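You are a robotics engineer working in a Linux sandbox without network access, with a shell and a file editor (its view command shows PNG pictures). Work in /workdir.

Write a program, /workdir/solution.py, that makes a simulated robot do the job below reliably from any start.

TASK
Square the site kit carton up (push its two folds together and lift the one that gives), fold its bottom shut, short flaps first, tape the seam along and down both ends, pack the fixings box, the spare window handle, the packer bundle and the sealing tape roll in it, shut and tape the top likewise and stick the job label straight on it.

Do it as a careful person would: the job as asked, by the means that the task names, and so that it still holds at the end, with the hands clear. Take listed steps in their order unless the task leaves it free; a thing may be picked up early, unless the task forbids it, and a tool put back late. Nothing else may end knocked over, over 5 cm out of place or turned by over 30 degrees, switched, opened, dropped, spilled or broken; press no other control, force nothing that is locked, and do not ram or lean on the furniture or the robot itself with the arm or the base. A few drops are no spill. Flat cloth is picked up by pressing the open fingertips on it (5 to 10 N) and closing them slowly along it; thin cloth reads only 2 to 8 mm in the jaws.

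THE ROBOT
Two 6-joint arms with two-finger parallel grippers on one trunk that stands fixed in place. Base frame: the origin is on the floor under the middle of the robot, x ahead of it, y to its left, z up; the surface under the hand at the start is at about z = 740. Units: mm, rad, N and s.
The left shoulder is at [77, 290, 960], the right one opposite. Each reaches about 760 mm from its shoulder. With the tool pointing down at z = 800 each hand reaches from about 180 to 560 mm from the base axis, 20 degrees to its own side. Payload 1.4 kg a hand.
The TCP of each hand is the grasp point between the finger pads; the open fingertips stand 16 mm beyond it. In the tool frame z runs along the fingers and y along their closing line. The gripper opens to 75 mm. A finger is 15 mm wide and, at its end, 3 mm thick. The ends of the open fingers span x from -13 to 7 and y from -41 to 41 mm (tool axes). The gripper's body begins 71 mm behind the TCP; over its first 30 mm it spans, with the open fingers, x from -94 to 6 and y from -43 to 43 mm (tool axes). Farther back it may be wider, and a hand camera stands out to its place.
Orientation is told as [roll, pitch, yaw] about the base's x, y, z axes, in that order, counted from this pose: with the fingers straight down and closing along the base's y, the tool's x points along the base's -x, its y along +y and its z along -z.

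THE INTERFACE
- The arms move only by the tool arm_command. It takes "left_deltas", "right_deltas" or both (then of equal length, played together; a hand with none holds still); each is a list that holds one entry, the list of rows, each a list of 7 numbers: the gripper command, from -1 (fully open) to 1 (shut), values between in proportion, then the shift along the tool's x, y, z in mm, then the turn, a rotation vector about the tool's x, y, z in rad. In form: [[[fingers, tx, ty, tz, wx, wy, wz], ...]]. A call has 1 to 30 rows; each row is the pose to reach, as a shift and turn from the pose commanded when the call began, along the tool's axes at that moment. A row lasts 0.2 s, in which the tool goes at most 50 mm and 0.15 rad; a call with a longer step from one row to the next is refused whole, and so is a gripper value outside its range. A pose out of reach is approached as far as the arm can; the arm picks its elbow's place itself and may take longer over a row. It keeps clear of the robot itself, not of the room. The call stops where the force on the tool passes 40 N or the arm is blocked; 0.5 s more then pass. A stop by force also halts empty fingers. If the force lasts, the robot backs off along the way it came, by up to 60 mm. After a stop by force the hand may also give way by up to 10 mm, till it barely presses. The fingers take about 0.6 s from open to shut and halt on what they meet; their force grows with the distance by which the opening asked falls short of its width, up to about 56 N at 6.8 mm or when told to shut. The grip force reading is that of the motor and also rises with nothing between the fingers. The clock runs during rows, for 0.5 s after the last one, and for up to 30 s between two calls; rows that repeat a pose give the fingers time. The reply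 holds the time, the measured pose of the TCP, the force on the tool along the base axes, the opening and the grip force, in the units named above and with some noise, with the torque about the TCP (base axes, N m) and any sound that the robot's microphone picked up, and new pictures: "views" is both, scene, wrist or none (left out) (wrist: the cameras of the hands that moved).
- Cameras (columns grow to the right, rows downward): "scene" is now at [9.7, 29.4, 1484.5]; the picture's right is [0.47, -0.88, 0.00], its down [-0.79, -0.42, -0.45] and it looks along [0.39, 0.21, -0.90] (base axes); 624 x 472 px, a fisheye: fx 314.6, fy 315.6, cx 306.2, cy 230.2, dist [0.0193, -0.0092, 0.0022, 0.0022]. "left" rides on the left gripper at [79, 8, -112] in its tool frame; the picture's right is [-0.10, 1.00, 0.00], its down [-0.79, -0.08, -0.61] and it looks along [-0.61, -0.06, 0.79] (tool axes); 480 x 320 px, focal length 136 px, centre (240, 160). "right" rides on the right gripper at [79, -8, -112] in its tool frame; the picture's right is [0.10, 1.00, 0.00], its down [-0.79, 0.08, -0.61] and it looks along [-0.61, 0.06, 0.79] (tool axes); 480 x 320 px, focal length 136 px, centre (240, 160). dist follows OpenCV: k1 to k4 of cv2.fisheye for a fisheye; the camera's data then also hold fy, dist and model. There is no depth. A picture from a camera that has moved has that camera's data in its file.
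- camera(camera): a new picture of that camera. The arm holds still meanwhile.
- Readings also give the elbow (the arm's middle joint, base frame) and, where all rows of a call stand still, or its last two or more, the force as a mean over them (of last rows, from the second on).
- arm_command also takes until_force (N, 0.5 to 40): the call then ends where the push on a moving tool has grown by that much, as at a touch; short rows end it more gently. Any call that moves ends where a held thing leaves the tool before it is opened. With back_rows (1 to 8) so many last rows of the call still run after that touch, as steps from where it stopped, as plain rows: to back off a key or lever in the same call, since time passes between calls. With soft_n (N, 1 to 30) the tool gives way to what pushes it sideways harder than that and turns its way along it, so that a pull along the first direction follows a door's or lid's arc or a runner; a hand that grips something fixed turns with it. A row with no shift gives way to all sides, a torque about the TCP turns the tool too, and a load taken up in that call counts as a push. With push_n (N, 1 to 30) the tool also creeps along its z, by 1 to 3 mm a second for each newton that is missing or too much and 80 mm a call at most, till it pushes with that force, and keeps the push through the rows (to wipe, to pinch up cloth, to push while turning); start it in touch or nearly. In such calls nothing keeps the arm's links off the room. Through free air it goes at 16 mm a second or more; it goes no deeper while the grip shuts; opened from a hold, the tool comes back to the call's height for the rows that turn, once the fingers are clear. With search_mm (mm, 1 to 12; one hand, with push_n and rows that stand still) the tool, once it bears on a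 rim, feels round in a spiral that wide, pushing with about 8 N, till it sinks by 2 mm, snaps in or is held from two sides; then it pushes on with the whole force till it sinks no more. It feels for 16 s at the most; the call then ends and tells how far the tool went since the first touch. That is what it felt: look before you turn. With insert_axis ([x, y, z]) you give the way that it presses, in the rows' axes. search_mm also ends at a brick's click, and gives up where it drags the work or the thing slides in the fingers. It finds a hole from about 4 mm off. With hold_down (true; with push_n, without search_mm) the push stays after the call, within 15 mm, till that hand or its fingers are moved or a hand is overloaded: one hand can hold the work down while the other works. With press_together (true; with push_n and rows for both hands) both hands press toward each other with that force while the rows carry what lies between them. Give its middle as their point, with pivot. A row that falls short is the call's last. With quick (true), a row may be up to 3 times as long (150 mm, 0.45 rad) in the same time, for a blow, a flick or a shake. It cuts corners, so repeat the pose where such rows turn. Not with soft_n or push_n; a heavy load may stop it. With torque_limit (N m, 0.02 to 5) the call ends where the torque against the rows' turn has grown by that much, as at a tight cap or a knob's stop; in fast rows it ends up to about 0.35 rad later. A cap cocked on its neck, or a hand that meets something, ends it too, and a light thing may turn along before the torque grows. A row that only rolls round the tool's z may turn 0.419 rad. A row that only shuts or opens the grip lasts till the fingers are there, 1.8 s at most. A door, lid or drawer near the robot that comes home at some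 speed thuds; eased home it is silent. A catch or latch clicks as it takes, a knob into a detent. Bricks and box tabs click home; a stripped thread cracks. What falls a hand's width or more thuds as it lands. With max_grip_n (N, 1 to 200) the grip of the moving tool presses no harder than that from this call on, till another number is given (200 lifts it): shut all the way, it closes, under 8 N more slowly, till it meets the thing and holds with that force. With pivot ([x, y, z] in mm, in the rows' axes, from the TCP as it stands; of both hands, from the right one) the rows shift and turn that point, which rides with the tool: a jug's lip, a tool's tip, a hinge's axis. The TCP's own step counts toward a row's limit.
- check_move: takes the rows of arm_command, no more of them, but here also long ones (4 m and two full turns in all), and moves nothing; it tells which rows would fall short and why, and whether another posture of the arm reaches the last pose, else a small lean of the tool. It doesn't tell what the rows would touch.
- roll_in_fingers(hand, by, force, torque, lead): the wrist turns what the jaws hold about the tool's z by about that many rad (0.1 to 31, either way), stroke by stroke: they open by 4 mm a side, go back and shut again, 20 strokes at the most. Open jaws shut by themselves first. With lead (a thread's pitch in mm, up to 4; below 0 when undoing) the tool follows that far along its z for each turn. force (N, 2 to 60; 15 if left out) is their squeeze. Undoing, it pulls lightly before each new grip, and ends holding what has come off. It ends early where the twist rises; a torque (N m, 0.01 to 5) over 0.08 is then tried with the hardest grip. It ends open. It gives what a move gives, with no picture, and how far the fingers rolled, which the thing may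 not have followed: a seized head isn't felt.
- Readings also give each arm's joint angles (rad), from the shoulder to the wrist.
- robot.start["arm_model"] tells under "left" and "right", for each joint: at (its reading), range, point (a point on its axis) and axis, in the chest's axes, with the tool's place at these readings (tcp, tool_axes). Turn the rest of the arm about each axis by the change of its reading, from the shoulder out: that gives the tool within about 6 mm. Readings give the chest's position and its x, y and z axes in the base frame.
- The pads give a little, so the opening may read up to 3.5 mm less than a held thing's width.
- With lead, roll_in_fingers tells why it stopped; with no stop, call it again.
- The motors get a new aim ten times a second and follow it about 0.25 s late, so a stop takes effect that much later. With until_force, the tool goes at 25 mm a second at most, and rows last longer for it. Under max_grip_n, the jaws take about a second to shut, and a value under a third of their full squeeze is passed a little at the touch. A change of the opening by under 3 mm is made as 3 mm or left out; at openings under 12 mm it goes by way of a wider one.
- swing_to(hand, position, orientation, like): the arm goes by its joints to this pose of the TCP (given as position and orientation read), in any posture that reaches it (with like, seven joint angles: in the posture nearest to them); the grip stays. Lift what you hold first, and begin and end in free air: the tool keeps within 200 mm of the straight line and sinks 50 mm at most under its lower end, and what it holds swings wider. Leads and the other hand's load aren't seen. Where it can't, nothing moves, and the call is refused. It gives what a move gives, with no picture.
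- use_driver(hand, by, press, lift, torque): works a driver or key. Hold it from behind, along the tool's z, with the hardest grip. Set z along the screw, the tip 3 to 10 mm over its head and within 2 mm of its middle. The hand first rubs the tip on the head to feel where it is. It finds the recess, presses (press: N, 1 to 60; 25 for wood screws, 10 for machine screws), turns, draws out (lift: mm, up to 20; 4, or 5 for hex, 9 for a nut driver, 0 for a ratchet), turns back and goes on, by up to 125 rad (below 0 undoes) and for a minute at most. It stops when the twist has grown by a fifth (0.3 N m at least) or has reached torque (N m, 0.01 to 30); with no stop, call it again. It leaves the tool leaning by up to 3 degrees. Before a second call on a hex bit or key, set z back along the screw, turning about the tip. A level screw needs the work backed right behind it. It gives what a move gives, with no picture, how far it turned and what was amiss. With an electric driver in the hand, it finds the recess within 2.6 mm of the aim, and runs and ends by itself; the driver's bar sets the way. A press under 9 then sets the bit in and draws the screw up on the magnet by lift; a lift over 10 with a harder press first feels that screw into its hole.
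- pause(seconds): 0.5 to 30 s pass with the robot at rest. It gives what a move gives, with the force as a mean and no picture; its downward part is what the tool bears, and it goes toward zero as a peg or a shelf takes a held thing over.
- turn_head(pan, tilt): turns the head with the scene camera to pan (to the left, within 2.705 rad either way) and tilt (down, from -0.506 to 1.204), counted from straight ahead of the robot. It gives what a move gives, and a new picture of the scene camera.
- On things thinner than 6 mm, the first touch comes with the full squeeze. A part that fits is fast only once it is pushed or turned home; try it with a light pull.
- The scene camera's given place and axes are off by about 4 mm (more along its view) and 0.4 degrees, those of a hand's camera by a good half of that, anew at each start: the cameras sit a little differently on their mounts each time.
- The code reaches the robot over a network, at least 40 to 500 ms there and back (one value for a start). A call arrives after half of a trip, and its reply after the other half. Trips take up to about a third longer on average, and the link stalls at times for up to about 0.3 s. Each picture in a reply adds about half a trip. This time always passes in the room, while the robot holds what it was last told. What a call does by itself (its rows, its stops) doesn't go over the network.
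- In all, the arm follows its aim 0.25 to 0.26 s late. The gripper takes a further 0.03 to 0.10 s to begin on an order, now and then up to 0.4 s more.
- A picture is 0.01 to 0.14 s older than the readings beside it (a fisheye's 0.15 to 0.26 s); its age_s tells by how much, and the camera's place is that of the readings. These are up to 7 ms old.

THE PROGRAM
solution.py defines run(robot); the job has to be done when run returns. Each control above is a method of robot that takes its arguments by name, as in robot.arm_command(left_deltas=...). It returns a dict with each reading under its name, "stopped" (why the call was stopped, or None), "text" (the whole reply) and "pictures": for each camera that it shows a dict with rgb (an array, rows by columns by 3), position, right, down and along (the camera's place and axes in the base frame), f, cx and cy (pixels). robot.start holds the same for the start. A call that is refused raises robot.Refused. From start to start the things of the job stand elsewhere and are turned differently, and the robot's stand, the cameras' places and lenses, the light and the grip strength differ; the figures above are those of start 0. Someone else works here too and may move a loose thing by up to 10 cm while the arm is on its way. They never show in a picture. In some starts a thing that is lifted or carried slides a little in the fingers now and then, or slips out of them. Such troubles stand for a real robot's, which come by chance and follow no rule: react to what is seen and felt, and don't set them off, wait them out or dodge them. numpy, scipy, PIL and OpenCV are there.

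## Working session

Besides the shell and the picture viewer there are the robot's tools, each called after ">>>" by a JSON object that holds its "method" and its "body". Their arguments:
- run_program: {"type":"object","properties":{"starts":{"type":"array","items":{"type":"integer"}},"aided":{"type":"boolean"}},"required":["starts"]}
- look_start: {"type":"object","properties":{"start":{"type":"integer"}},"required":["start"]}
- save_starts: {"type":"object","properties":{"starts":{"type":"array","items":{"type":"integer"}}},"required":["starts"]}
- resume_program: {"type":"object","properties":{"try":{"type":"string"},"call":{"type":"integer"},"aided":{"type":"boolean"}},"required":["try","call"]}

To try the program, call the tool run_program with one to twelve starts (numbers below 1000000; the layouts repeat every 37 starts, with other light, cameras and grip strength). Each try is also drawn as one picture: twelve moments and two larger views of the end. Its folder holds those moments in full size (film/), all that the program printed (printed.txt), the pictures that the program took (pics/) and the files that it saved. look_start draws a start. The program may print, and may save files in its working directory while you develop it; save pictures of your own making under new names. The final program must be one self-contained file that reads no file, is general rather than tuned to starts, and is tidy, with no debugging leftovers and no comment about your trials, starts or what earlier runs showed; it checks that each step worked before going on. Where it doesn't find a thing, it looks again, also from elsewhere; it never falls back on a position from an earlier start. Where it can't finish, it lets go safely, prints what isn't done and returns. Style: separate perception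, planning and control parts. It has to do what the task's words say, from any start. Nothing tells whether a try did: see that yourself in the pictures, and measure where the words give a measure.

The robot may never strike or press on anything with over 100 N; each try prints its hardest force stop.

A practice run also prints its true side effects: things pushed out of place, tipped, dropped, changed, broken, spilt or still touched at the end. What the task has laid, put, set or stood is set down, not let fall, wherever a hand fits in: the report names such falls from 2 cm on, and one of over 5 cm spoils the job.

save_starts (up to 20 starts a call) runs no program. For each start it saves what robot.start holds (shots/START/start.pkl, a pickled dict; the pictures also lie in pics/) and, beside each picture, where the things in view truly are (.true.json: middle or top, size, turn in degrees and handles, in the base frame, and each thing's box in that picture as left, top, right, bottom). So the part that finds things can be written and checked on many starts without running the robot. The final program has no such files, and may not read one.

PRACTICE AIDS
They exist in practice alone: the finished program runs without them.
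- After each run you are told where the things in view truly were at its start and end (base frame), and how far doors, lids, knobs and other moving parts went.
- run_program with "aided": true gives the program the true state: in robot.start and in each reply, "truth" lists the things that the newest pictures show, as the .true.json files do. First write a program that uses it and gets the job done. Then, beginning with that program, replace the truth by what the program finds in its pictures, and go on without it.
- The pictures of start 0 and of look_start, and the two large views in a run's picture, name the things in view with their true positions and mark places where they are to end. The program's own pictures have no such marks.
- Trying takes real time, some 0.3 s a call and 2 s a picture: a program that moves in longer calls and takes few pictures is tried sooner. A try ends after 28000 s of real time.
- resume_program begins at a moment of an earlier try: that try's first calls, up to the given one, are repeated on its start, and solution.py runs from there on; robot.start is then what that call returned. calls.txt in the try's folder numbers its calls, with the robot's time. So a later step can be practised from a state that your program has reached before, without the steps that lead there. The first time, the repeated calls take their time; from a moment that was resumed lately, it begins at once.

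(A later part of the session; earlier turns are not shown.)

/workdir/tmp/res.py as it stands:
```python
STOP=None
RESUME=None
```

```bash
cd /workdir; sed -n '/    def transfer(self/,/    def to_hand(self/p' solution.py; sed -n '/^def packing_merits/,/^class \|^def [a-z_]*(/p' solution.py; sed -n '/^def find(/,/^def tape_share/p' solution.py | head -90; sed -n '/    def look(self/,/    def find_again/p' solution.py;  sed -n '/    def withdraw(self/,/    def shift(self/p' solution.py | head -70
```

```text
    def transfer(self, thing, targets, options, walls=None, hands=tuple(SIDE)):
        """How to take a thing, with one of some grasps, to one of some frames."""
        def placing(target):
            yield merit(grip_paths(hand, target, grasp, OVER_FLAPS - target.p[2] if walls else 45), there, narrow, 7)
            if thing.kind is PLATE_UP:
                yield merit({hand: out_from_under(compose(target, grasp))}, there, narrow, 7)
            if is_slid(thing.kind, grasp):
                way = [pose_of(between(thing.spot, spot_of(target), share)) for share in np.linspace(0, 1, 9)]
                yield merit({hand: [Aim(compose(frame, grasp)) for frame in way]}, around, narrow, 7)
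                yield math.inf if self.free_to_slide(thing, spot_of(target)) else 0.0

        around = self.around(thing.kind.name)
        there = walls + self.around(thing.kind.name, "carton") if walls else around
        best, narrow = Choice(0.0, None), hand_balls(GRIPS[thing.kind].width + 6)
        for grasp, hand in itertools.product(options, hands):
            wide = hand_balls(jaws_for(thing.kind, grasp) - 2)
            pick = choose(alike(thing), lambda turned: [
                merit(grip_paths(hand, turned.frame, grasp, HOVER), around, wide, 8)])
            if pick.merit > best.merit:
                place = choose(targets, placing)
                if min(pick.merit, place.merit) > best.merit:
                    best = Choice(min(pick.merit, place.merit),
                                  Transfer(hand, pick.option, grasp, place.option))
            if best.merit >= 0.85:
                break
        return best

    def free_places(self, thing, spots, room=14.0):
        others = [other for other in self.things.values() if other.kind is not thing.kind]
        return (parked for parked in map(thing.moved, spots) if self.standing_room(parked, room) >= 1
                and not any(crowds(parked, other) or crowds(other, parked) for other in others))

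    def parking(self, thing, spots, suits=lambda parked: True, count=60, room=14.0):
        """A transfer to one of the first few spots that are free and that suit."""
        places = itertools.islice(filter(suits, self.free_places(thing, spots, room)), count)
        return self.transfer(thing, [parked.frame for parked in places], grasps(thing.kind, True))

    def facing_left_arm(self, xs, ys, turn=0.0):
        return [Spot(x, y, bearing((x, y, 0) - shoulder("left")) / 2 + turn) for y in ys for x in xs]

    def store(self, thing):
        """Spots to the left of where the carton is worked on, from the bench's corner outwards.
        The roll, which might roll off, is rather kept away from the edges."""
        def order(spot):
            near_edge = max(overhang(self.bench, pose_of(spot).p) + 75, 0)
            return 0.6 * spot.x - spot.y + 4 * near_edge * (thing.kind is ROLL)

        spots = self.facing_left_arm(range(int(self.front) + 30, 590, 14),
                                     range(min(int(self.left) - 16, 400), 150, -7))
        return sorted((spot for spot in spots if not self.in_the_way(thing.moved(spot), 6)), key=order)

    def storing(self, thing, ahead=()):
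        """A transfer into the store that leaves the best places free for some other things."""
        plan = Planner(self.bench, dict(self.things))
        for other in ahead:
            for parked in itertools.islice(plan.free_places(other, self.store(other)), 1):
                plan.things["place of the " + other.kind.name] = parked
        spots = self.store(thing)
        return first_good((planner.parking(thing, spots, count=120, room=room)
                           for planner in ((plan, self) if ahead else (self,)) for room in (14, 6)), 0.3)

    def in_the_way(self, thing, margin=0.0):
        nearest = min(solid.points[:, 1].min() for solid in thing.solids())
        return nearest < np.clip(self.left - 190, 130, 215) + margin

    def askew(self, thing):
        """How far the handle is turned from the only way round that it can be packed."""
        wanted, = self.facing_left_arm(thing.spot[:1], thing.spot[1:2])
        return wrap(thing.spot.yaw - wanted.yaw) if thing.kind is HANDLE else 0.0

    def clearing(self):
        """The next transfer or drag that makes room for the work, or None if there is none."""
        def away(thing):
            return apart(thing.spot, shoulder("left"))

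        def ways():
            yield from (self.storing(thing, strays[:n]) for n, thing in enumerate(strays))
            for thing in (thing for thing in strays if away(thing) > 500 or abs(self.askew(thing)) > 85):
                spots = self.facing_left_arm(range(int(self.front) + 30, 480, 20), range(140, -41, -20),
                                             np.clip(self.askew(thing), -70, 70))
                yield self.parking(thing, spots, count=150)
                for aside in (40, 20, 0, -20, 60, -40) if away(thing) > 450 else ():
                    yield self.drag(thing, Spot(thing.spot.x - 110, thing.spot.y + aside, thing.spot.yaw))

        items = [self.things[kind.name] for kind in CONTENTS if kind.name in self.things]
        strays = [thing for thing in items
                  if self.in_the_way(thing) or away(thing) > 570 or abs(self.askew(thing)) > 65]
        return first_good(ways(), 0.5).option

    def into_carton(self, thing):
        carton = self.things["carton"]
        return self.transfer(thing, berths(carton, thing.kind), grasps(thing.kind), open_walls(carton), ("left",))

    def packing(self, kind):
        """The transfer of a thing into the carton, or else to where it can be taken better, or None."""
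        thing = self.things[kind.name]
        best = self.into_carton(thing)
        if best.merit < 0.35:
            spots = self.facing_left_arm(range(int(self.front) + 30, 500, 30),
                                         range(min(int(self.left) - 25, 400), -120, -20))
            nearer = self.parking(thing, spots, lambda parked: self.into_carton(parked).merit > best.merit + 0.2, 4)
            best = nearer if nearer.option else best
        return best.option

    def to_hand(self, gun):
def packing_merits(carton):
    for kind in CONTENTS:
        hand, walls = hand_balls(GRIPS[kind].width + 6), open_walls(carton)
        yield choose(itertools.product(grasps(kind), berths(carton, kind)), lambda way: [
            merit(grip_paths("left", way[1], way[0], OVER_FLAPS - way[1].p[2]), walls, hand, 7)]).merit


def crowds(neighbour, thing):
def find(picture, guesses, others, radius, any_way=False, turn=40):
    """The guess that the picture bears out best, moved by up to a radius and turned, and its support."""
    found = [Choice(0.0, None)]
    for thing in guesses:
        yaws = thing.kind.yaws if any_way else thing.spot.yaw + np.arange(-turn, turn + 1, 8)
        score = 1.0
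        for reach in (radius, 40) if radius > 200 else (radius,) if radius else ():
            thing, score = search(picture, thing, others, reach, yaws)
        thing, fit = refine([picture], thing, others)
        if fit.support < 0.85:
            thing, fit = max([(thing, fit), *(refine([picture], guess, others) for guess in skewed(thing))],
                             key=lambda fitted: fitted[1].support)
        if fits(fit) and score > 0.45:
            found.append(Choice(fit.support + 0.12 * lid_evidence(picture, thing), thing))
    enough = max(choice.merit for choice in found) - 0.15
    return max((choice for choice in found if choice.merit >= enough),
               key=lambda choice: cover(picture, choice.option) if choice.option else 0)


def tape_share(picture, carton):
    def look(self, name="carton"):
        """Finds one thing for sure and the others as far as they show, with the arms out of sight."""
        self.arms.rest(self.boxes())
        picture = self.eyes.head()
        expected = [self.things["carton"], *self.maybe]
        carton = self.seek(expected, picture)
        if carton.kind is LYING and (is_flat(carton) or is_square(carton)) and all(
                abs(wrap(carton.spot.yaw - thing.spot.yaw)) > 90 for thing in expected):
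            carton = turned_round(carton)
        self.things["carton"], self.maybe = carton, []
        for thing in self.lost[:]:
            with contextlib.suppress(Unseen):
                self.find_again(thing, picture)
                self.lost.remove(thing)
        if any(thing.kind.name == name for thing in self.lost):
            raise Unseen(name)
        for thing in self.others("carton", LEAFLET.name):
            others = self.others(thing.kind.name)
            found, fit = refine([picture], thing, others)
            if thing.kind.name == name:
                found = self.seek([thing], picture)
            elif fit.points < 30 or fit.support < 0.6:
                found = fit.points >= 30 and find(picture, [thing], others, 130, True).option
            self.things[thing.kind.name] = found or thing
        return self.things.get(name)

    def find_again(self, thing, picture):
    def withdraw(self):
        """Stops pushing, puts back what the hands hold, and takes them clear of wherever the carton may be."""
        self.arms.relax()
        if self.held:
            self.arms.wait(2.5)  # jaws that have lost a thing take a while to shut
        boxes = boxes_of(self.others() + self.maybe)
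        for hand in list(self.held):
            if not self.skills.holds(hand):
                thing, grasp = self.held.pop(hand)
                self.arms.load[hand] = NOTHING
                self.lost.append(thing.moved(spot_of(compose(self.arms.pose(hand), seen_from(grasp, BASE)))))
        for hand in SIDE:
            if hand not in self.held and 1 < self.arms.opening(hand) and self.arms.asked[hand] == 0:
                self.skills.let_go(hand, 20)
            if gap_to_boxes(self.arms.balls(hand), boxes) < 12:
                self.arms.back_off(hand)
        for hand in sorted(SIDE, key=self.held.__contains__):
            if hand in self.held:
                self.put(hand, self.held[hand].thing.frame)
            self.arms.rest(self.boxes() + boxes_of(self.maybe), [hand])


class Job(Workshop):
    """The steps of the job. Each starts from what it sees, so that it can be tried again."""

    def __init__(self, robot):
        super().__init__(robot)
        self.pinch = None  # how the label is held

    def prepare(self):
        self.survey()
        self.calibrate()

    def make_room(self):
        for _ in range(10):
            self.look()
            way = self.plan.clearing()
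            if way is None:
                return
            self.move_thing(way)

    def square(self):
        for _ in range(10):
            lying = self.look()
            spot = self.plan.squaring_spot(lying) if lying.kind is LYING else lying.spot
            if spot != lying.spot:
                self.move_thing(self.plan.drag(lying, spot).option_or("the carton can't be dragged"))
            elif is_square(lying):
                return lying
            else:
                self.approach({hand: before_fold(hand, lying) for hand in SIDE})
                self.confirm(lying)
                self.things["carton"], self.maybe = lying._replace(angles=(90.0,)), [lying]
                self.skills.open_up(lying)
        raise Trouble("the carton does not stay square")

    def turn_bottom_up(self):
        for _ in range(4):
            carton = self.square()
            if carton.kind is UPSIDE_DOWN:
                return
            self.shift(self.plan.stand_up(carton))
        raise Trouble("the carton does not stand up")

    def turn_upright(self):
        for _ in range(7):
            carton = self.look()
            if carton.kind is UPRIGHT:
                return
            self.shift(self.plan.tip_upright(carton) if carton.kind is ON_END else self.plan.tip_on_end(carton))
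```

```bash
cd /workdir && ls prog && wc -l solution.py && cat build.sh && grep -n "HANDLE\|CONTENTS\|GUN_POSES\|def reshaped" prog/*.py
```

```text
00_head.py
10_geometry.py
20_arm.py
30_things.py
40_camera.py
45_moves.py
50_plan.py
60_control.py
65_skills.py
70_job.py
90_dev.py
95_exp.py
3294 solution.py
#!/bin/sh
# build.sh final | build.sh dev [STOP [RUN CK]]
if [ "$1" = final ]; then cat prog/[0-8]*.py | grep -v "^ *note(" > solution.py; python3 -m py_compile solution.py; exit; fi
python3 - "$@" <<'P' > tmp/res.py
import sys,glob,pickle
print('STOP=%s'%(sys.argv[2] if len(sys.argv)>2 else None))
if len(sys.argv)>4:
    r=sorted(glob.glob('runs/%s*'%sys.argv[3]))[-1]; b=open(r+'/ck_%s.pkl'%sys.argv[4],'rb').read()
    print('RESUME=%r'%b); print(r,'call',pickle.loads(b)['n'],file=sys.stderr)
else: print('RESUME=None')
P
cat prog/[0-9]*.py tmp/res.py > solution.py; python3 -m py_compile solution.py
prog/30_things.py:76:HANDLE = rigid("window handle", ANY_WAY,
prog/30_things.py:82:CONTENTS = (FIXINGS, HANDLE, BUNDLE, ROLL)
prog/30_things.py:100:GUN_POSES = (GUN, PLATE_UP, *ON_EDGE)
prog/30_things.py:162:def reshaped(thing):
prog/30_things.py:165:    if thing.kind in GUN_POSES:
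prog/30_things.py:166:        return [Thing(kind, thing.spot) for kind in GUN_POSES if kind is not thing.kind]
prog/45_moves.py:244:         HANDLE: Grip(13.0, (18, 36, 52), -7.0, 9.0, 3.0, 24.0, 45.0, 1.5),
prog/45_moves.py:304:    other_parts = Thing(kind, Spot(0, 0, 0)).boxes()[1:] if kind in GUN_POSES else []
prog/45_moves.py:315:BERTHS = {FIXINGS: Berth((0,), -32, 0, 3), HANDLE: Berth((-25, -16), 22, 0, 5),
prog/45_moves.py:324:            for lean in ((0,) if kind is HANDLE else (8, 12, 16)) for x in xs]
prog/45_moves.py:340:    if thing.kind in GUN_POSES:
prog/50_plan.py:146:    return seen_from(grasp, Pose(np.array([15.0 * (kind in GUN_POSES), 0, 15]), np.eye(3))).p
prog/50_plan.py:251:    for kind in CONTENTS:
prog/50_plan.py:259:    if thing.kind not in GRIPS or thing.kind is ROLL and neighbour.kind in CONTENTS:
prog/50_plan.py:299:        if thing.kind in CONTENTS:
prog/50_plan.py:378:        return wrap(thing.spot.yaw - wanted.yaw) if thing.kind is HANDLE else 0.0
prog/50_plan.py:394:        items = [self.things[kind.name] for kind in CONTENTS if kind.name in self.things]
prog/50_plan.py:556:        balls = np.vstack([self.things[kind.name].balls() for kind in (FEEDER, GUN, *CONTENTS)
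prog/70_job.py:35:        if carton.kind is UPRIGHT and any(held.thing.kind in CONTENTS for held in self.held.values()):
prog/70_job.py:51:        small = kind in CONTENTS + GUN_POSES
prog/70_job.py:73:        for kind in (LYING, GUN, FEEDER, *CONTENTS):
prog/70_job.py:121:        if carton.kind is UPRIGHT and thing.kind in CONTENTS and gap_on_bench(*(
prog/70_job.py:508:                *(("pack the " + kind.name, functools.partial(self.pack, kind)) for kind in CONTENTS),
```

```bash
cd /workdir && cat tmp/a740.py; cat tmp/h3.py; cat tmp/ed.py; ls runs 2>/dev/null | tail -5; ls
```

```text
exec(open('/workdir/tmp/h3.py').read())
P=PICS('106_start740'); ims=[]
for n in (493,519,560,563):
    e=[e for e in P if e['n']==n][0]
    if e['cam']=='scene': im=cv2.resize(np.ascontiguousarray(e['rgb'][150:300,110:300]),None,fx=4,fy=4,interpolation=cv2.INTER_CUBIC)
    else: im=cv2.resize(np.ascontiguousarray(e['rgb']),None,fx=1.58,fy=1.58,interpolation=cv2.INTER_CUBIC)
    ims.append(text(im,str(n)))
print(fancy(e['bench']).spot,BENCH_DEPTH)
save(ims,2)
exec(open('/workdir/tmp/h2.py').read())
_s=open('/workdir/prog/90_dev.py').read(); exec(_s[:_s.index('class Spy')])
def note(*a): pass
say=print
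def RUN(r): return sorted(glob.glob('/workdir/runs/%s*'%r))[-1]
class Lazy(dict):
    def __missing__(s,k): return cv2.imdecode(s['png'],1) if k=='rgb' else None
def PICS(r):
    import os
    if not os.path.exists(RUN(r)+'/pics.bin'): return LOG(r)['pics']
    o=[]; f=open(RUN(r)+'/pics.bin','rb')
    while f.peek(1): o.append(Lazy(pickle.load(f)))
    return o
def P3(e):
    p=Picture(e['rgb'],fancy(e['camera']),e['balls'],e['tint'],fancy(e['bench'])); return p
def TT(e): return {t['name'].replace('site kit carton ',''):t for t in e['truth'] or []}
def CK(r,k): return fancy(pickle.load(open(RUN(r)+'/ck_%d.pkl'%k,'rb')))
def sub(f,a,b,c=1):
    import glob
    f=glob.glob('/workdir/prog/%s*'%f)[0]; s=open(f).read(); assert a in s,(f,a); assert c!=1 or s.count(a)==1,('many',a); open(f,'w').write(s.replace(a,b))
def cut(f,a,b,new=''):
    import glob
    f=glob.glob('/workdir/prog/%s*'%f)[0]; s=open(f).read(); i=s.index(a); j=s.index(b,i+1) if b else len(s); open(f,'w').write(s[:i]+new+s[j:])
106_start743
106_start745
106_start748
106_start752
106_start757
__pycache__
build.sh
dry.py
exp.py
exp_gunpick.py
exp_sq.py
exp_tape1.py
exp_tape2.py
exp_tape3.py
exp_turn.py
mk.sh
mont.py
n.sh
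pics
prog
runs
sheet.py
shots
solution.py
src
start0
tmp
tools_mont.py
tools_tab.py
```

```bash
cd /workdir && cat prog/30_things.py
```

```text
# --------------------------------------------------------------------------------------
# Models of the things
# --------------------------------------------------------------------------------------

Solid = namedtuple("Solid", "colour points")  # convex
Kind = namedtuple("Kind", "name build yaws")  # build(*angles) gives its solids

ANY_WAY, EITHER_END, ROUND, FACING = range(-180, 180, 10), range(-110, 70, 10), (0,), (-6, 0, 6)

LENGTH, WIDTH, HEIGHT, FLAP, CARD = 220.0, 150.0, 96.0, 74.5, 3.5
SHORT_HINGE = 44.0  # above the middle of the walls
FEEDER_HEIGHT = 75.0
LABEL_LENGTH, LABEL_WIDTH = 114.0, 76.0


def prism(colour, outline, low, high):
    return Solid(colour, np.array([(x, y, z) for x, y in outline for z in (low, high)], float))


def cuboid(colour, xs, ys, zs):
    return prism(colour, list(itertools.product(xs, ys)), *zs)


def drum(colour, x, y, radius, zs):
    outline = [(x + radius * cos(a), y + radius * sin(a)) for a in range(0, 360, 20)]
    return prism(colour, outline, *zs)


def rigid(name, yaws, *solids):
    return Kind(name, lambda: solids, yaws)


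def folds(angle):
    """The four folds of the lying carton, from the one that stays to the one that gives."""
    rise = WIDTH * np.array([cos(angle), 0.0, sin(angle)])
    stays, below = np.array([-LENGTH / 2, 0, CARD]), np.array([LENGTH / 2, 0, CARD])
    return stays, stays + rise, below, below + rise


def lying_carton(angle):
    outward = np.array([(-1, 0, -1), (-1, 0, 1), (1, 0, -1), (1, 0, 1)]) * [sin(angle), 0, 1] * CARD
    return [Solid("warm", np.array([fold + (0, end * (HEIGHT / 2 + FLAP), 0)
                                    for fold in folds(angle) + outward for end in (-1, 1)]))]


def flap_axes(end, angle):
    """Along a flap and out of its outer face; the flap stands on the wall that faces `end`."""
    return cos(angle) * UP - sin(angle) * end, cos(angle) * end + sin(angle) * UP


def standing_carton(middle, *angles):
    """Walls with their middle at that height; flaps on the +x, -x, +y and -y wall."""
    solids = [cuboid("warm", (-TO_END, TO_END), (-TO_SIDE, TO_SIDE), (0, middle + HEIGHT / 2))]
    for facing, angle in zip((0, 180, 90, 270), angles):
        end, across = heading(facing), heading(facing + 90)
        out, up, wide = ((LENGTH / 2, SHORT_HINGE, WIDTH / 2 - 2) if facing % 180 == 0
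                         else (WIDTH / 2, HEIGHT / 2, LENGTH / 2))
        along, face = flap_axes(end, angle)
        hinge = out * end + (middle + up) * UP
        solids.append(Solid("warm", hinge + (CORNERS + (1, 0, 1))
                            @ np.array([FLAP / 2 * along, wide * across, CARD / 2 * face])))
    return solids


TO_FLAP_EDGES, TO_SHUT_FACE = HEIGHT / 2 + FLAP + 1.5, HEIGHT / 2 + CARD  # from the walls' middle
TO_END, TO_SIDE = LENGTH / 2 + CARD, WIDTH / 2 + CARD
LYING = Kind("carton", lying_carton, ANY_WAY)
UPSIDE_DOWN = Kind("carton", functools.partial(standing_carton, TO_FLAP_EDGES), EITHER_END)
ON_END = rigid("carton", range(-90, 90, 10),
               cuboid("warm", (-TO_FLAP_EDGES, TO_SHUT_FACE), (-TO_SIDE, TO_SIDE), (0, 2 * TO_END)))
UPRIGHT = Kind("carton", functools.partial(standing_carton, TO_SHUT_FACE), EITHER_END)
WALL_MIDDLE = {UPSIDE_DOWN: TO_FLAP_EDGES, UPRIGHT: TO_SHUT_FACE}
OPEN, SHUT = (0.0,) * 4, (90.0,) * 4

FIXINGS = rigid("fixings box", EITHER_END, cuboid("warm", (-55, 55), (-25, 25), (0, 32)))
HANDLE = rigid("window handle", ANY_WAY,
               cuboid("warm", (-71, -7), (10, 20), (0, 18)),
               cuboid("warm", (-46, -31), (-6, 10), (2, 16)),
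               prism("warm", [(-48, -5), (-47, -19), (60, -11), (71, -5), (58, 1)], 0, 18))
BUNDLE = rigid("packer bundle", EITHER_END, cuboid("green", (-50, 50), (-14.5, 14.5), (0, 24)))
ROLL = rigid("sealing tape roll", ROUND, drum("dark", 0, 0, 27, (0, 20)))
CONTENTS = (FIXINGS, HANDLE, BUNDLE, ROLL)
GUN = rigid("tape gun", ANY_WAY,
            cuboid("red", (-153, -28), (-28, -5), (14, 44)),
            drum("warm", 31.5, 7, 55, (5, 55)),
            drum("dark", 141.5, -50.5, 12, (4, 56)))
GUN_PLATE = prism("grey", [(-48, -28), (-48, 8), (40, 16), (148, -42), (146, -60), (20, -40)], 0, 2)


def tumbled(roll, pitch=0.0):
    """The gun at rest on the bench after a fall. From the side, its roller shows the tape."""
    solids = [Solid("warm" if colour == "dark" else colour, points @ (about_y(pitch) @ about_x(roll)).T)
              for colour, points in (*GUN.build(), GUN_PLATE)]
    lowest = min(points[:, 2].min() for _, points in solids)
    return rigid(GUN.name, ANY_WAY, *(Solid(colour, points - lowest * UP) for colour, points in solids))


PLATE_UP = tumbled(180)
ON_EDGE = (tumbled(-90, -21), tumbled(-90, -10), tumbled(-90), tumbled(90, -6))
GUN_POSES = (GUN, PLATE_UP, *ON_EDGE)
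FEEDER = rigid("label feeder", ANY_WAY,
               cuboid("dark", (-23, 84), (-59, 59), (0, FEEDER_HEIGHT - 1)),
               cuboid("white", (-LABEL_LENGTH / 2, LABEL_LENGTH / 2),
                      (-LABEL_WIDTH / 2, LABEL_WIDTH / 2), (FEEDER_HEIGHT - 1, FEEDER_HEIGHT)))
LEAFLET = rigid("leaflet", FACING,
                cuboid("white", (-96, 96), (-210, 210), (0, 3)),
                *(Solid("white", np.array([(0.513 * z - 96 + thick, y, z) for z in heights
                                           for y in (-210, 210) for thick in (0, 4)]))
                  for heights in itertools.pairwise((0, 45, 95, 160, 265))))
BENCH_DEPTH, BENCH_WIDTH = 691.0, 1329.0
BENCH = rigid("bench", FACING, cuboid("bench", (-BENCH_DEPTH / 2, BENCH_DEPTH / 2),
                                   (-BENCH_WIDTH / 2, BENCH_WIDTH / 2), (-0.1, 0)))


class Thing(namedtuple("Thing", "kind spot angles", defaults=[()])):
    """A thing at its place on the bench, with the angles of its folds if it has any."""

    @property
    def frame(self):
        return pose_of(self.spot)

    def solids(self):
        p, R = self.frame
        return [Solid(colour, p + points @ R.T) for colour, points in self.kind.build(*self.angles)]

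    def boxes(self):
        return [block(self.frame, points.min(0), points.max(0))
                for _, points in self.kind.build(*self.angles)]

    def balls(self):
        return np.vstack([fill(box, 25.0) for box in self.boxes()])

    def moved(self, spot):
        return self._replace(spot=spot)


def rim(carton):
    """The frame in the middle of a standing carton, at the height of its long flaps' hinges."""
    return pose_of(carton.spot, TABLE + WALL_MIDDLE[carton.kind] + HEIGHT / 2)


def is_flat(thing):
    return thing.kind is LYING and thing.angles[0] < 12


def is_square(carton):
    return carton.kind is not LYING or carton.angles[0] > 84


def uncreased(carton):
    """The sides whose long flaps still stand straight."""
    return [side for side, angle in zip((1, -1), carton.angles[2:]) if angle < 11]


def skewed(thing):
    """The lying tube with its walls leaning otherwise under the same top."""
    angles = (45.0, 60.0, 75.0, 90.0, 110.0) if thing.kind is LYING and not is_flat(thing) else ()
    return [Thing(LYING, Spot(*point(thing.frame, WIDTH * (cos(thing.angles[0]) - cos(angle)), 0, 0)[:2],
                              thing.spot.yaw), (angle,)) for angle in angles]


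def reshaped(thing):
    """The other shapes that a thing may have taken. The gun may have tumbled. The carton may be
    skewed or toppled, and its long flaps, once creased, may stand otherwise."""
    if thing.kind in GUN_POSES:
        return [Thing(kind, thing.spot) for kind in GUN_POSES if kind is not thing.kind]
    pairs = [*itertools.product(*((0.0, 25.0, 53.0) if angle > 11 else (0.0,) for angle in thing.angles[2:]))]
    pairs += [] if uncreased(thing) else [SHUT[2:]]
    if thing.kind is LYING or thing.kind is UPSIDE_DOWN and max(thing.angles) < 11:
        return [Thing(UPSIDE_DOWN, thing.spot, OPEN),
                *(Thing(LYING, thing.spot, (angle,)) for angle in (2.0, 35.0, 90.0))]
    return [thing._replace(angles=(*thing.angles[:2], *pair)) for pair in pairs if thing.angles]


def open_walls(carton):
    """The walls of the upright carton with their open flaps, as boxes."""
    top = TO_SHUT_FACE + TO_FLAP_EDGES
    return [block(carton.frame, s * np.array(low), s * np.array(high) + top * UP) for s in (-1, 1)
            for low, high in (((LENGTH / 2, -TO_SIDE, 0), (TO_END, TO_SIDE, 0)),
                              ((-TO_END, WIDTH / 2, 0), (TO_END, TO_SIDE, 0)))]


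def overhang(bench, points):
    """How far points lie beyond the bench's green top; below 0 inside it."""
    local = np.abs((points - bench.frame.p) @ bench.frame.R)
    return np.maximum(local[..., 0] - BENCH_DEPTH / 2, local[..., 1] - BENCH_WIDTH / 2)
```

```bash
cd /workdir && cat prog/70_job.py
```

```text
# --------------------------------------------------------------------------------------
# The job
# --------------------------------------------------------------------------------------

Held = namedtuple("Held", "thing grasp")  # the thing as it lay before it was picked up


class Workshop:
    """Keeps track of the things, and handles them: it looks, plans, moves and checks."""

    def __init__(self, robot):
        self.arms = Arms(robot)
        self.eyes = Eyes(robot, self.arms)
        self.skills = Skills(self.arms)
        self.bench = None
        self.things = {}  # what lies or stands on the bench, by name
        self.held = {}  # by hand
        self.maybe = []  # what else the carton may have become
        self.lost = []  # things that have slipped or been moved, and are yet to be found
        self.doubted = None  # what last seemed moved; if a clear view finds it unmoved, that counts
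        self.homes = {}  # where each thing was first picked up, by name
        self.shunned = []  # spots of the carton at which the present step has kept going wrong
        self.packed = []

    @property
    def plan(self):
        return Planner(self.bench, self.things, self.shunned)

    def others(self, *names):
        return [thing for name, thing in self.things.items() if name not in names]

    def boxes(self):
        """What the arms keep clear of on their ways."""
        boxes, carton = boxes_of(self.others()) + bench_top(), self.things["carton"]
        if carton.kind is UPRIGHT and any(held.thing.kind in CONTENTS for held in self.held.values()):
            boxes += [box._replace(centre=box.centre + HEADROOM * UP) for box in carton.boxes()]
        return boxes

    def seek(self, expected, picture, anywhere=False):
        """Finds a thing: as it should be, near there, in other shapes, anywhere on the bench, and
        with the head turned. The farther it has to go, the less it asks of the fit."""
        def tries():
            if not anywhere:
                yield 0.78, find(picture, expected, others, 0)
                yield 0.76, find(picture, shapes, others, 130, small)
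                yield 0.76, find(picture, turned, others, 110, turn=4)
            for pan, enough in ((None, 0.62), (0.3, 0.5), (-0.6, 0.5)):
                yield enough, find(self.eyes.head(pan) if pan else picture, middle, others, 660, True)

        kind, best = expected[0].kind, Choice(0.0, None)
        small = kind in CONTENTS + GUN_POSES
        shapes = expected if anywhere else expected + reshaped(expected[-1])
        turned = [thing.moved(thing.spot._replace(yaw=thing.spot.yaw + turn))
                  for thing in expected for turn in range(-42, 43, 12)]
        others = self.others(kind.name)
        middle = [thing.moved(thing.spot._replace(x=self.bench.spot.x - 80, y=self.bench.spot.y))
                  for thing in shapes]
        for enough, found in tries():
            best = found if found.merit > best.merit + 0.05 else best
            if best.merit >= enough - 0.15 * small:
                break
        if best.option is None:
            raise Unseen(kind.name)
        return best.option

    def survey(self):
        for hand in SIDE:
            self.arms.swing(hand, resting(hand))
        self.bench = self.eyes.find_bench()
        picture = self.eyes.head()
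        back = Thing(LEAFLET, self.bench.spot._replace(x=self.bench.spot.x + BENCH_DEPTH / 3))
        self.things[LEAFLET.name] = search(picture, back, [], 250, LEAFLET.yaws)[0]
        for kind in (LYING, GUN, FEEDER, *CONTENTS):
            unplaced = Thing(kind, self.bench.spot, (2.0,) if kind is LYING else ())
            self.things[kind.name] = self.seek([unplaced], picture, anywhere=True)
        if slots_favour(picture, self.things["carton"]) < 0:
            self.things["carton"] = turned_round(self.things["carton"])

    def calibrate(self):
        for hand in SIDE:
            sightings = []
            for pose in viewpoints(hand):
                self.arms.travel(hand, pose, self.boxes())
                sightings.append(self.eyes.sighting(hand))
            self.arms.rest(self.boxes())
            calibration, fit = fit_hand(hand, sightings, [self.bench, *self.others()])
            note('cal',hand,fit.support,fit.points,fit.values[:6]*1000,fit.values[6:9])
            expect(fit.support > 0.4, f"the {hand} hand's pictures do not agree with the head's")
            self.arms.calibration[hand] = calibration

    def look(self, name="carton"):
        """Finds one thing for sure and the others as far as they show, with the arms out of sight."""
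        self.arms.rest(self.boxes())
        picture = self.eyes.head()
        expected = [self.things["carton"], *self.maybe]
        carton = self.seek(expected, picture)
        if carton.kind is LYING and (is_flat(carton) or is_square(carton)) and all(
                abs(wrap(carton.spot.yaw - thing.spot.yaw)) > 90 for thing in expected):
            carton = turned_round(carton)
        self.things["carton"], self.maybe = carton, []
        for thing in self.lost[:]:
            with contextlib.suppress(Unseen):
                self.find_again(thing, picture)
                self.lost.remove(thing)
        if any(thing.kind.name == name for thing in self.lost):
            raise Unseen(name)
        for thing in self.others("carton", LEAFLET.name):
            others = self.others(thing.kind.name)
            found, fit = refine([picture], thing, others)
            if thing.kind.name == name:
                found = self.seek([thing], picture)
            elif fit.points < 30 or fit.support < 0.6:
                found = fit.points >= 30 and find(picture, [thing], others, 130, True).option
            self.things[thing.kind.name] = found or thing
        note('look',[(n[:4],np.array(t.spot).round().tolist()) for n,t in self.things.items()])
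        return self.things.get(name)

    def find_again(self, thing, picture):
        """A thing that was lost over the open carton and doesn't lie beside it is in it."""
        carton = self.things["carton"]
        if carton.kind is UPRIGHT and thing.kind in CONTENTS and gap_on_bench(*(
                each.boxes()[0] for each in (carton, thing))) < 0:
            beside = find(picture, [thing], self.others(thing.kind.name), 220, True)
            if beside.merit < 0.65:
                self.packed.append(thing.kind)
                return
        self.things[thing.kind.name] = self.seek([thing], picture)

    def confirm(self, thing, hand=None):
        """Checks that a thing has not been moved while the hands came. With a hand's camera,
        it gives the thing as that hand has to meet it."""
        others = self.others(thing.kind.name)
        if hand:
            found, fit = refine([self.eyes.wrist(hand)], thing, others)
            note('confirm',thing.kind.name,hand,np.array(found.spot)-thing.spot,fit.support,fit.points)
            if fits(fit) and apart(found.spot, thing.spot) < 18:
                return found
        cleared = self.doubted and self.doubted.kind is thing.kind and near(self.doubted.spot, thing.spot, 3, 2)
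        if not cleared and (has_moved(self.eyes.head(), thing, others)
                            or hand and fit.support < 0.3 and fit.points > 30):
            self.doubted = thing
            if thing.kind.name != "carton":
                self.lost.append(thing)
            raise Trouble(f"the {thing.kind.name} has been moved")
        return thing

    def track(self, carton, leeway=0.0):
        """Where the carton is that the hands hold shut, if it is seen to have slid by over a leeway."""
        picture, shut = self.eyes.head(), [carton._replace(angles=SHUT)]
        found = first_good((find(picture, shut, self.others("carton"), radius) for radius in (0, 50)), 0.7)
        if found.merit > 0.7 and not near(found.option.spot, carton.spot, leeway, leeway / 3):
            note('slid',np.array(found.option.spot)-carton.spot)
            self.things["carton"] = carton = carton.moved(found.option.spot)
        return carton

    def approach(self, aims, opening=0.0):
        self.arms.fingers(**dict.fromkeys(aims, opening))
        for hand, aim in aims.items():
            self.arms.travel(hand, aim.pose, self.boxes())

    def take(self, hand, thing, grasp):
        self.approach({hand: Aim(above(compose(thing.frame, grasp), HOVER))}, jaws_for(thing.kind, grasp))
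        seen = self.confirm(thing, hand)
        self.homes.setdefault(thing.kind.name, thing.spot)
        self.skills.grip(hand, seen, grasp)
        return seen

    def pick(self, hand, thing, grasp):
        self.held[hand] = Held(self.take(hand, thing, grasp), grasp)
        del self.things[thing.kind.name]
        self.skills.lift(hand, HOVER)
        expect(self.skills.holds(hand), f"the {thing.kind.name} has slipped")

    def put(self, hand, target):
        thing, grasp = self.held[hand]
        pose = compose(target, grasp)
        self.arms.travel(hand, above(pose, 45), self.boxes())
        if lean_of(target) > 0.9:
            self.skills.set_on_edge(hand, pose, 45)
            self.things[GUN.name] = Thing(ON_EDGE[0], stepped(spot_of(target), spot_of(target).yaw - 90, 55))
        else:
            self.skills.set_down(hand, pose, 45)
            self.things[thing.kind.name] = thing.moved(spot_of(target))
        del self.held[hand]

    def move_thing(self, way):
        """Carries out a drag or a transfer."""
        name = way.thing.kind.name
        if isinstance(way, Drag):
            self.approach({press.hand: pressing_on(press, way.thing.spot, 40) for press in way.presses})
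            self.confirm(way.thing)
            self.things[name] = way.thing.moved(way.spot)
            self.maybe = [way.thing] if name == "carton" else []
            self.skills.drag(way)
        elif is_slid(way.thing.kind, way.grasp):
            gun = self.take(way.hand, way.thing, way.grasp)
            self.things[name] = gun.moved(spot_of(way.target))
            self.skills.slide(way.hand, gun, way.grasp, spot_of(way.target))
        else:
            self.pick(way.hand, way.thing, way.grasp)
            self.put(way.hand, way.target)

    def shift(self, choice):
        hold, landed = choice.option_or("no hold is found for the carton")
        note('shift',choice.merit,np.array(landed.spot),hold[-2:])
        carton = self.things["carton"]
        if isinstance(hold, FlapHold):
            self.approach({"left": by_the_flap(hold, 0, 55)}, 44.0)
        else:
            self.approach({hand: beside(hand, hold) for hand in SIDE})
        self.confirm(carton)
        self.things["carton"], self.maybe = landed, [carton]
        if isinstance(hold, FlapHold):
            self.skills.move_by_the_flap(hold)
        else:
            self.skills.shift(hold)

    def bring(self, spot_for):
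        """Carries the standing carton until it is where a planner's method wants it.
        After a near miss it aims off by as much."""
        aimed = None
        for _ in range(5):
            carton = self.look()
            spot = spot_for(self.plan, carton)
            if spot == carton.spot:
                return carton
            if aimed and near(carton.spot, aimed, 20, 7) and near(carton.spot, spot, 20, 7):
                spot = Spot(*np.add(spot, aimed) - carton.spot)
            self.shift(self.plan.carry(carton, spot))
            aimed = self.things["carton"].spot
        raise Trouble("the carton does not get to its place")

    def withdraw(self):
        """Stops pushing, puts back what the hands hold, and takes them clear of wherever the carton may be."""
        self.arms.relax()
        if self.held:
            self.arms.wait(2.5)  # jaws that have lost a thing take a while to shut
        boxes = boxes_of(self.others() + self.maybe)
        for hand in list(self.held):
            if not self.skills.holds(hand):
                thing, grasp = self.held.pop(hand)
                self.arms.load[hand] = NOTHING
                self.lost.append(thing.moved(spot_of(compose(self.arms.pose(hand), seen_from(grasp, BASE)))))
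        for hand in SIDE:
            if hand not in self.held and 1 < self.arms.opening(hand) and self.arms.asked[hand] == 0:
                self.skills.let_go(hand, 20)
            if gap_to_boxes(self.arms.balls(hand), boxes) < 12:
                self.arms.back_off(hand)
        for hand in sorted(SIDE, key=self.held.__contains__):
            if hand in self.held:
                self.put(hand, self.held[hand].thing.frame)
            self.arms.rest(self.boxes() + boxes_of(self.maybe), [hand])


class Job(Workshop):
    """The steps of the job. Each starts from what it sees, so that it can be tried again."""

    def __init__(self, robot):
        super().__init__(robot)
        self.pinch = None  # how the label is held

    def prepare(self):
        self.survey()
        self.calibrate()

    def make_room(self):
        for _ in range(10):
            self.look()
            way = self.plan.clearing()
            if way is None:
                return
            self.move_thing(way)

    def square(self):
        for _ in range(10):
            lying = self.look()
            spot = self.plan.squaring_spot(lying) if lying.kind is LYING else lying.spot
            if spot != lying.spot:
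                self.move_thing(self.plan.drag(lying, spot).option_or("the carton can't be dragged"))
            elif is_square(lying):
                return lying
            else:
                self.approach({hand: before_fold(hand, lying) for hand in SIDE})
                self.confirm(lying)
                self.things["carton"], self.maybe = lying._replace(angles=(90.0,)), [lying]
                self.skills.open_up(lying)
        raise Trouble("the carton does not stay square")

    def turn_bottom_up(self):
        for _ in range(4):
            carton = self.square()
            if carton.kind is UPSIDE_DOWN:
                return
            self.shift(self.plan.stand_up(carton))
        raise Trouble("the carton does not stand up")

    def turn_upright(self):
        for _ in range(7):
            carton = self.look()
            if carton.kind is UPRIGHT:
                return
            self.shift(self.plan.tip_upright(carton) if carton.kind is ON_END else self.plan.tip_on_end(carton))
        raise Trouble("the carton does not turn over")

    def fold_short_flaps(self):
        carton = self.bring(Planner.folding_spot)
        self.approach({hand: on_short_flap(hand, carton, 0, gap=22) for hand in SIDE})
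        carton = self.confirm(carton)
        self.maybe = [carton._replace(angles=(85.0, 85.0, *carton.angles[2:]))]
        angles = np.linspace(0, OVERBEND[carton.kind], 13)
        expect(self.skills.bend_flaps(on_short_flap, carton, angles, 30), "the short flaps do not go down")
        self.things["carton"] = self.maybe.pop()

    def crease(self, carton, side):
        def start():
            return carton.angles[2 if side > 0 else 3]

        crease = self.plan.crease(carton, side).option_or("a long flap is out of reach")
        self.approach({crease.hand: creasing(crease, carton, start(), 55)}, 44.0)
        carton = self.confirm(carton)
        rests = (CREASE_REST, carton.angles[3]) if side > 0 else (carton.angles[2], CREASE_REST)
        self.things["carton"] = carton._replace(angles=(*carton.angles[:2], *rests))
        self.skills.crease(crease, carton, start())

    def fold_long_flaps(self):
        if min(self.look().angles[:2]) < 70:
            self.fold_short_flaps()
        carton = self.bring(Planner.taping_spot)
        for side in uncreased(carton):
            self.crease(carton, side)
            carton = self.look()
        start = min(carton.angles[2:])
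        self.approach({hand: on_long_flap(hand, carton, start, gap=25) for hand in SIDE})
        carton = self.confirm(carton)
        if not self.skills.bend_flaps(on_long_flap, carton, np.linspace(start, 90, 7), 10):
            self.things["carton"] = carton._replace(angles=(60.0, 60.0, *carton.angles[2:]))
            raise Trouble("the long flaps do not go down")
        self.things["carton"] = carton._replace(angles=(88.0, 88.0, LONG_FLAP_REST, LONG_FLAP_REST))

    def move_gun(self, planned):
        """Makes a planned move with the gun, else takes the carton away from it, else drags it nearer."""
        gun, carton = self.things.get(GUN.name), self.things["carton"]
        way = gun and planned(self.plan).option
        away = functools.partial(Planner.spot_off, hidden=gun.spot if gun else stepped(carton.spot, 0, 200))
        if way or away(self.plan, carton) == carton.spot:
            self.move_thing(way or self.plan.gun_nearer().option_or("the tape gun is out of reach"))
        else:
            self.bring(away)

    def flat_gun(self):
        """Finds the gun, and gets it back onto its plate if it has tumbled."""
        for moves in range(7):
            try:
                if self.look(GUN.name).kind is GUN:
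                    return self.things[GUN.name]
            except Unseen:
                if moves > 1:
                    raise
                if GUN.name in self.things:
                    self.lost.append(self.things.pop(GUN.name))
            self.move_gun(Planner.gun_righted)
        raise Trouble("the tape gun is not seen to lie flat")

    def lay_gun_to_hand(self):
        for enough in (0.8, 0.5, 0.5, 0.5, 0.2, 0.2):
            gun = self.flat_gun()
            if self.plan.to_hand(gun) > enough:
                return
            self.move_gun(Planner.gun_to_hand)
        raise Trouble("the tape gun can't be laid to hand")

    def taped(self):
        carton = self.look()
        seam, end = tape_share(self.eyes.head(), carton)
        note('taped',seam,end,np.array(carton.angles))
        return min(carton.angles) > 75 and seam > 0.8 and end > 0.75

    def tape(self):
        if not self.taped():
            self.run_the_gun_over()
            self.withdraw()
            expect(self.taped(), "the tape does not lie along the seam and down the end")

    def run_the_gun_over(self):
        if min(self.things["carton"].angles) < 38:
            self.fold_long_flaps()
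        self.lay_gun_to_hand()
        carton = self.bring(Planner.taping_spot)
        self.pick("right", self.things[GUN.name], TAPING_GRASP)
        self.approach({"left": astride_seam(carton, 70)}, WIDE_OPEN)
        carton = self.confirm(carton)
        expect(self.skills.hold_shut(carton, astride_seam) < 20, "the flaps do not stay down")
        carton = self.track(carton)
        taping = Taping(self.arms, carton)
        taping.find_carton(self.boxes())
        taping.up_the_far_end()
        taping.over_the_far_edge()
        self.skills.follow({"left": [astride_seam(carton, 0), astride_seam(carton, 35)]})
        self.arms.fingers(left=0.0)
        self.skills.follow({"left": [beside_seam(carton, 45)]}, 12)
        self.skills.hold_shut(carton, beside_seam)
        taping.carton = carton = self.track(carton, 8)
        taping.down_the_near_end(taping.along_the_seam())
        self.things["carton"], self.maybe = carton._replace(angles=SHUT), [carton]
        expect(taping.cut(), "the tape is not cut")
        self.skills.follow({"left": [beside_seam(carton), beside_seam(carton, 50)]})
        self.arms.rest(self.boxes(), ["left"])

    def get_at(self, kind):
        """Slides the carton aside to move a thing that it may hide or crowd, and back again."""
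        self.bring(Planner.spot_aside)
        thing = self.look(kind.name)
        self.move_thing(self.plan.storing(thing).option_or(f"the {kind.name} is out of reach"))
        self.bring(Planner.packing_spot)

    def put_in(self, way):
        carton, kind, height = self.things["carton"], way.thing.kind, OVER_FLAPS - way.target.p[2]
        self.pick(way.hand, way.thing, way.grasp)
        self.arms.travel(way.hand, lofted(way.hand, above(compose(way.target, way.grasp), height)), self.boxes())
        frame, berth = self.confirm(carton).frame, seen_from(carton.frame, way.target)
        self.skills.set_down(way.hand, compose(compose(frame, berth), way.grasp), height,
                             BERTHS[kind].aside * frame.R[:, 1])
        del self.held[way.hand]
        self.packed.append(kind)

    def pack(self, kind):
        if not self.packed:
            self.bring(Planner.packing_spot)
        for _ in range(4):
            way = None
            with contextlib.suppress(Unseen):
                way = self.look(kind.name) and self.plan.packing(kind)
            if kind in self.packed:
                return
            if way is None:
                self.get_at(kind)
            elif way.target.p[2] == TABLE:
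                self.move_thing(way)
            else:
                return self.put_in(way)
        raise Trouble(f"the {kind.name} can't be brought into reach")

    def put_gun_back(self):
        home = self.homes[GUN.name]
        for leeway in (28, 34, 38, 42, 42, 42):
            if near(self.flat_gun().spot, home, leeway, 0.58 * leeway):
                return
            self.move_gun(functools.partial(Planner.gun_home, home=home))
        raise Trouble("the tape gun is not back in its place")

    def take_label(self):
        carton = self.bring(Planner.labelling_spot)
        pinch = self.plan.labelling(carton).option_or("the label is out of reach")
        feeder = self.look(FEEDER.name)
        self.approach({pinch.hand: pinching(pinch, label_frame(feeder), *LABEL_PEEL[0], back=50)}, 32.0)
        frame = label_frame(self.confirm(feeder))
        self.skills.peel_label(pinch, frame)
        self.approach({pinch.hand: pinching(pinch, compose(rim(carton), pinch.place), *LABEL_LAY[0])})
        left_behind = find_label(self.eyes.head(), frame)[1]
        note('feeder',left_behind.support,left_behind.points)
        expect(left_behind.points < 20 or left_behind.support < 0.6, "the label has stayed on its feeder")
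        self.pinch = pinch

    def lay_label(self):
        """The other hand presses the label's far part on before the fingers let its end go."""
        pinch, carton = self.pinch, self.things["carton"]
        if self.arms.asked[pinch.hand] > 0:
            return
        if self.arms.at_rest(pinch.hand):
            carton = self.look()
            self.approach({pinch.hand: pinching(pinch, compose(rim(carton), pinch.place), *LABEL_LAY[0])})
        target, other = compose(rim(self.confirm(carton)), pinch.place), OTHER[pinch.hand]
        for way in LABEL_LAY:
            self.arms.settle(pinch.hand, pinching(pinch, target, *way), 2, step=4)
        self.approach({other: on_label(other, carton, target, 35, 50)})
        self.skills.press_label(other, carton, target, 35)
        self.skills.let_label_go(pinch, target)
        self.skills.follow({other: [on_label(other, carton, target, 35, 50)]})

    def label_on(self, carton):
        target = compose(rim(carton), self.pinch.place)
        label, fit = find_label(self.eyes.head(), target)
        note('label',np.array(label.spot)-spot_of(target),fit.support,fit.points)
        expect(fits(fit), "the label is not seen on the carton")
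        return pose_of(label.spot, target.p[2])

    def press_label_on(self):
        carton, hand = self.look(), OTHER[self.pinch.hand]
        label = self.label_on(carton)
        self.approach({hand: on_label(hand, carton, label, 48, 50)})
        for x in range(48, -49, -16):
            self.skills.press_label(hand, carton, label, x)
            self.skills.follow({hand: [on_label(hand, carton, label, x, 22)]})
        carton = self.look()
        skew = wrap(spot_of(self.label_on(carton)).yaw - carton.spot.yaw, 180)
        if abs(skew) > 6:
            print(f"The label has stuck {abs(skew):.0f} degrees askew.")

    def steps(self):
        shutting = (("fold the {} short flaps", self.fold_short_flaps),
                    ("fold the {} long flaps", self.fold_long_flaps), ("tape the {}", self.tape))
        return [("find the things", self.prepare),
                ("make room", self.make_room),
                ("square the carton up", self.square),
                ("turn its bottom up", self.turn_bottom_up),
                *((what.format("bottom"), step) for what, step in shutting),
                ("turn it upright", self.turn_upright),
                *(("pack the " + kind.name, functools.partial(self.pack, kind)) for kind in CONTENTS),
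                *((what.format("top"), step) for what, step in shutting),
                ("take the label", self.take_label),
                ("lay it on the carton", self.lay_label),
                ("press it on", self.press_label_on),
                ("put the tape gun back", self.put_gun_back)]

    def attempt(self, step, patience=4):
        """Runs a step, and after a trouble takes the hands clear and runs it again, with the carton
        elsewhere if an arm is hindered twice. What has only slipped is picked up again more often."""
        def mentions(pattern):
            return sum(bool(re.search(pattern, trouble)) for trouble in troubles)

        troubles, self.shunned = [], []
        while True:
            try:
                if troubles:
                    self.withdraw()
                return step()
            except (Trouble, self.arms.robot.Refused) as trouble:
                print(f"Trouble: {trouble}.")
                note('TROUBLE',trouble)
                troubles.append(str(trouble))
                if len(troubles) - 0.6 * mentions("left the tool|has slipped") > patience:
                    raise Trouble(troubles[-1]) from None
                if mentions("free way|falls short|blocked|force|reach|no hold|feels nothing") > 1:
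                    self.shunned += [self.things["carton"].spot] if "carton" in self.things else []

    def leave(self):
        """Leaves an unfinished job as tidy as it can be left."""
        for step in (self.withdraw, self.put_gun_back) if GUN.name in self.homes else (self.withdraw,):
                self.attempt(step, 1)


def run(robot):
    job = Job(robot)
    steps = job.steps()
    for n, (_, step) in enumerate(steps):
        try:
            job.attempt(step)
        except Exception as trouble:
            job.leave()
            print(f"Stopped because {trouble}. Not done:", "; ".join(name for name, _ in steps[n:]))
            return
    print("The carton is packed, taped and labelled.")
```

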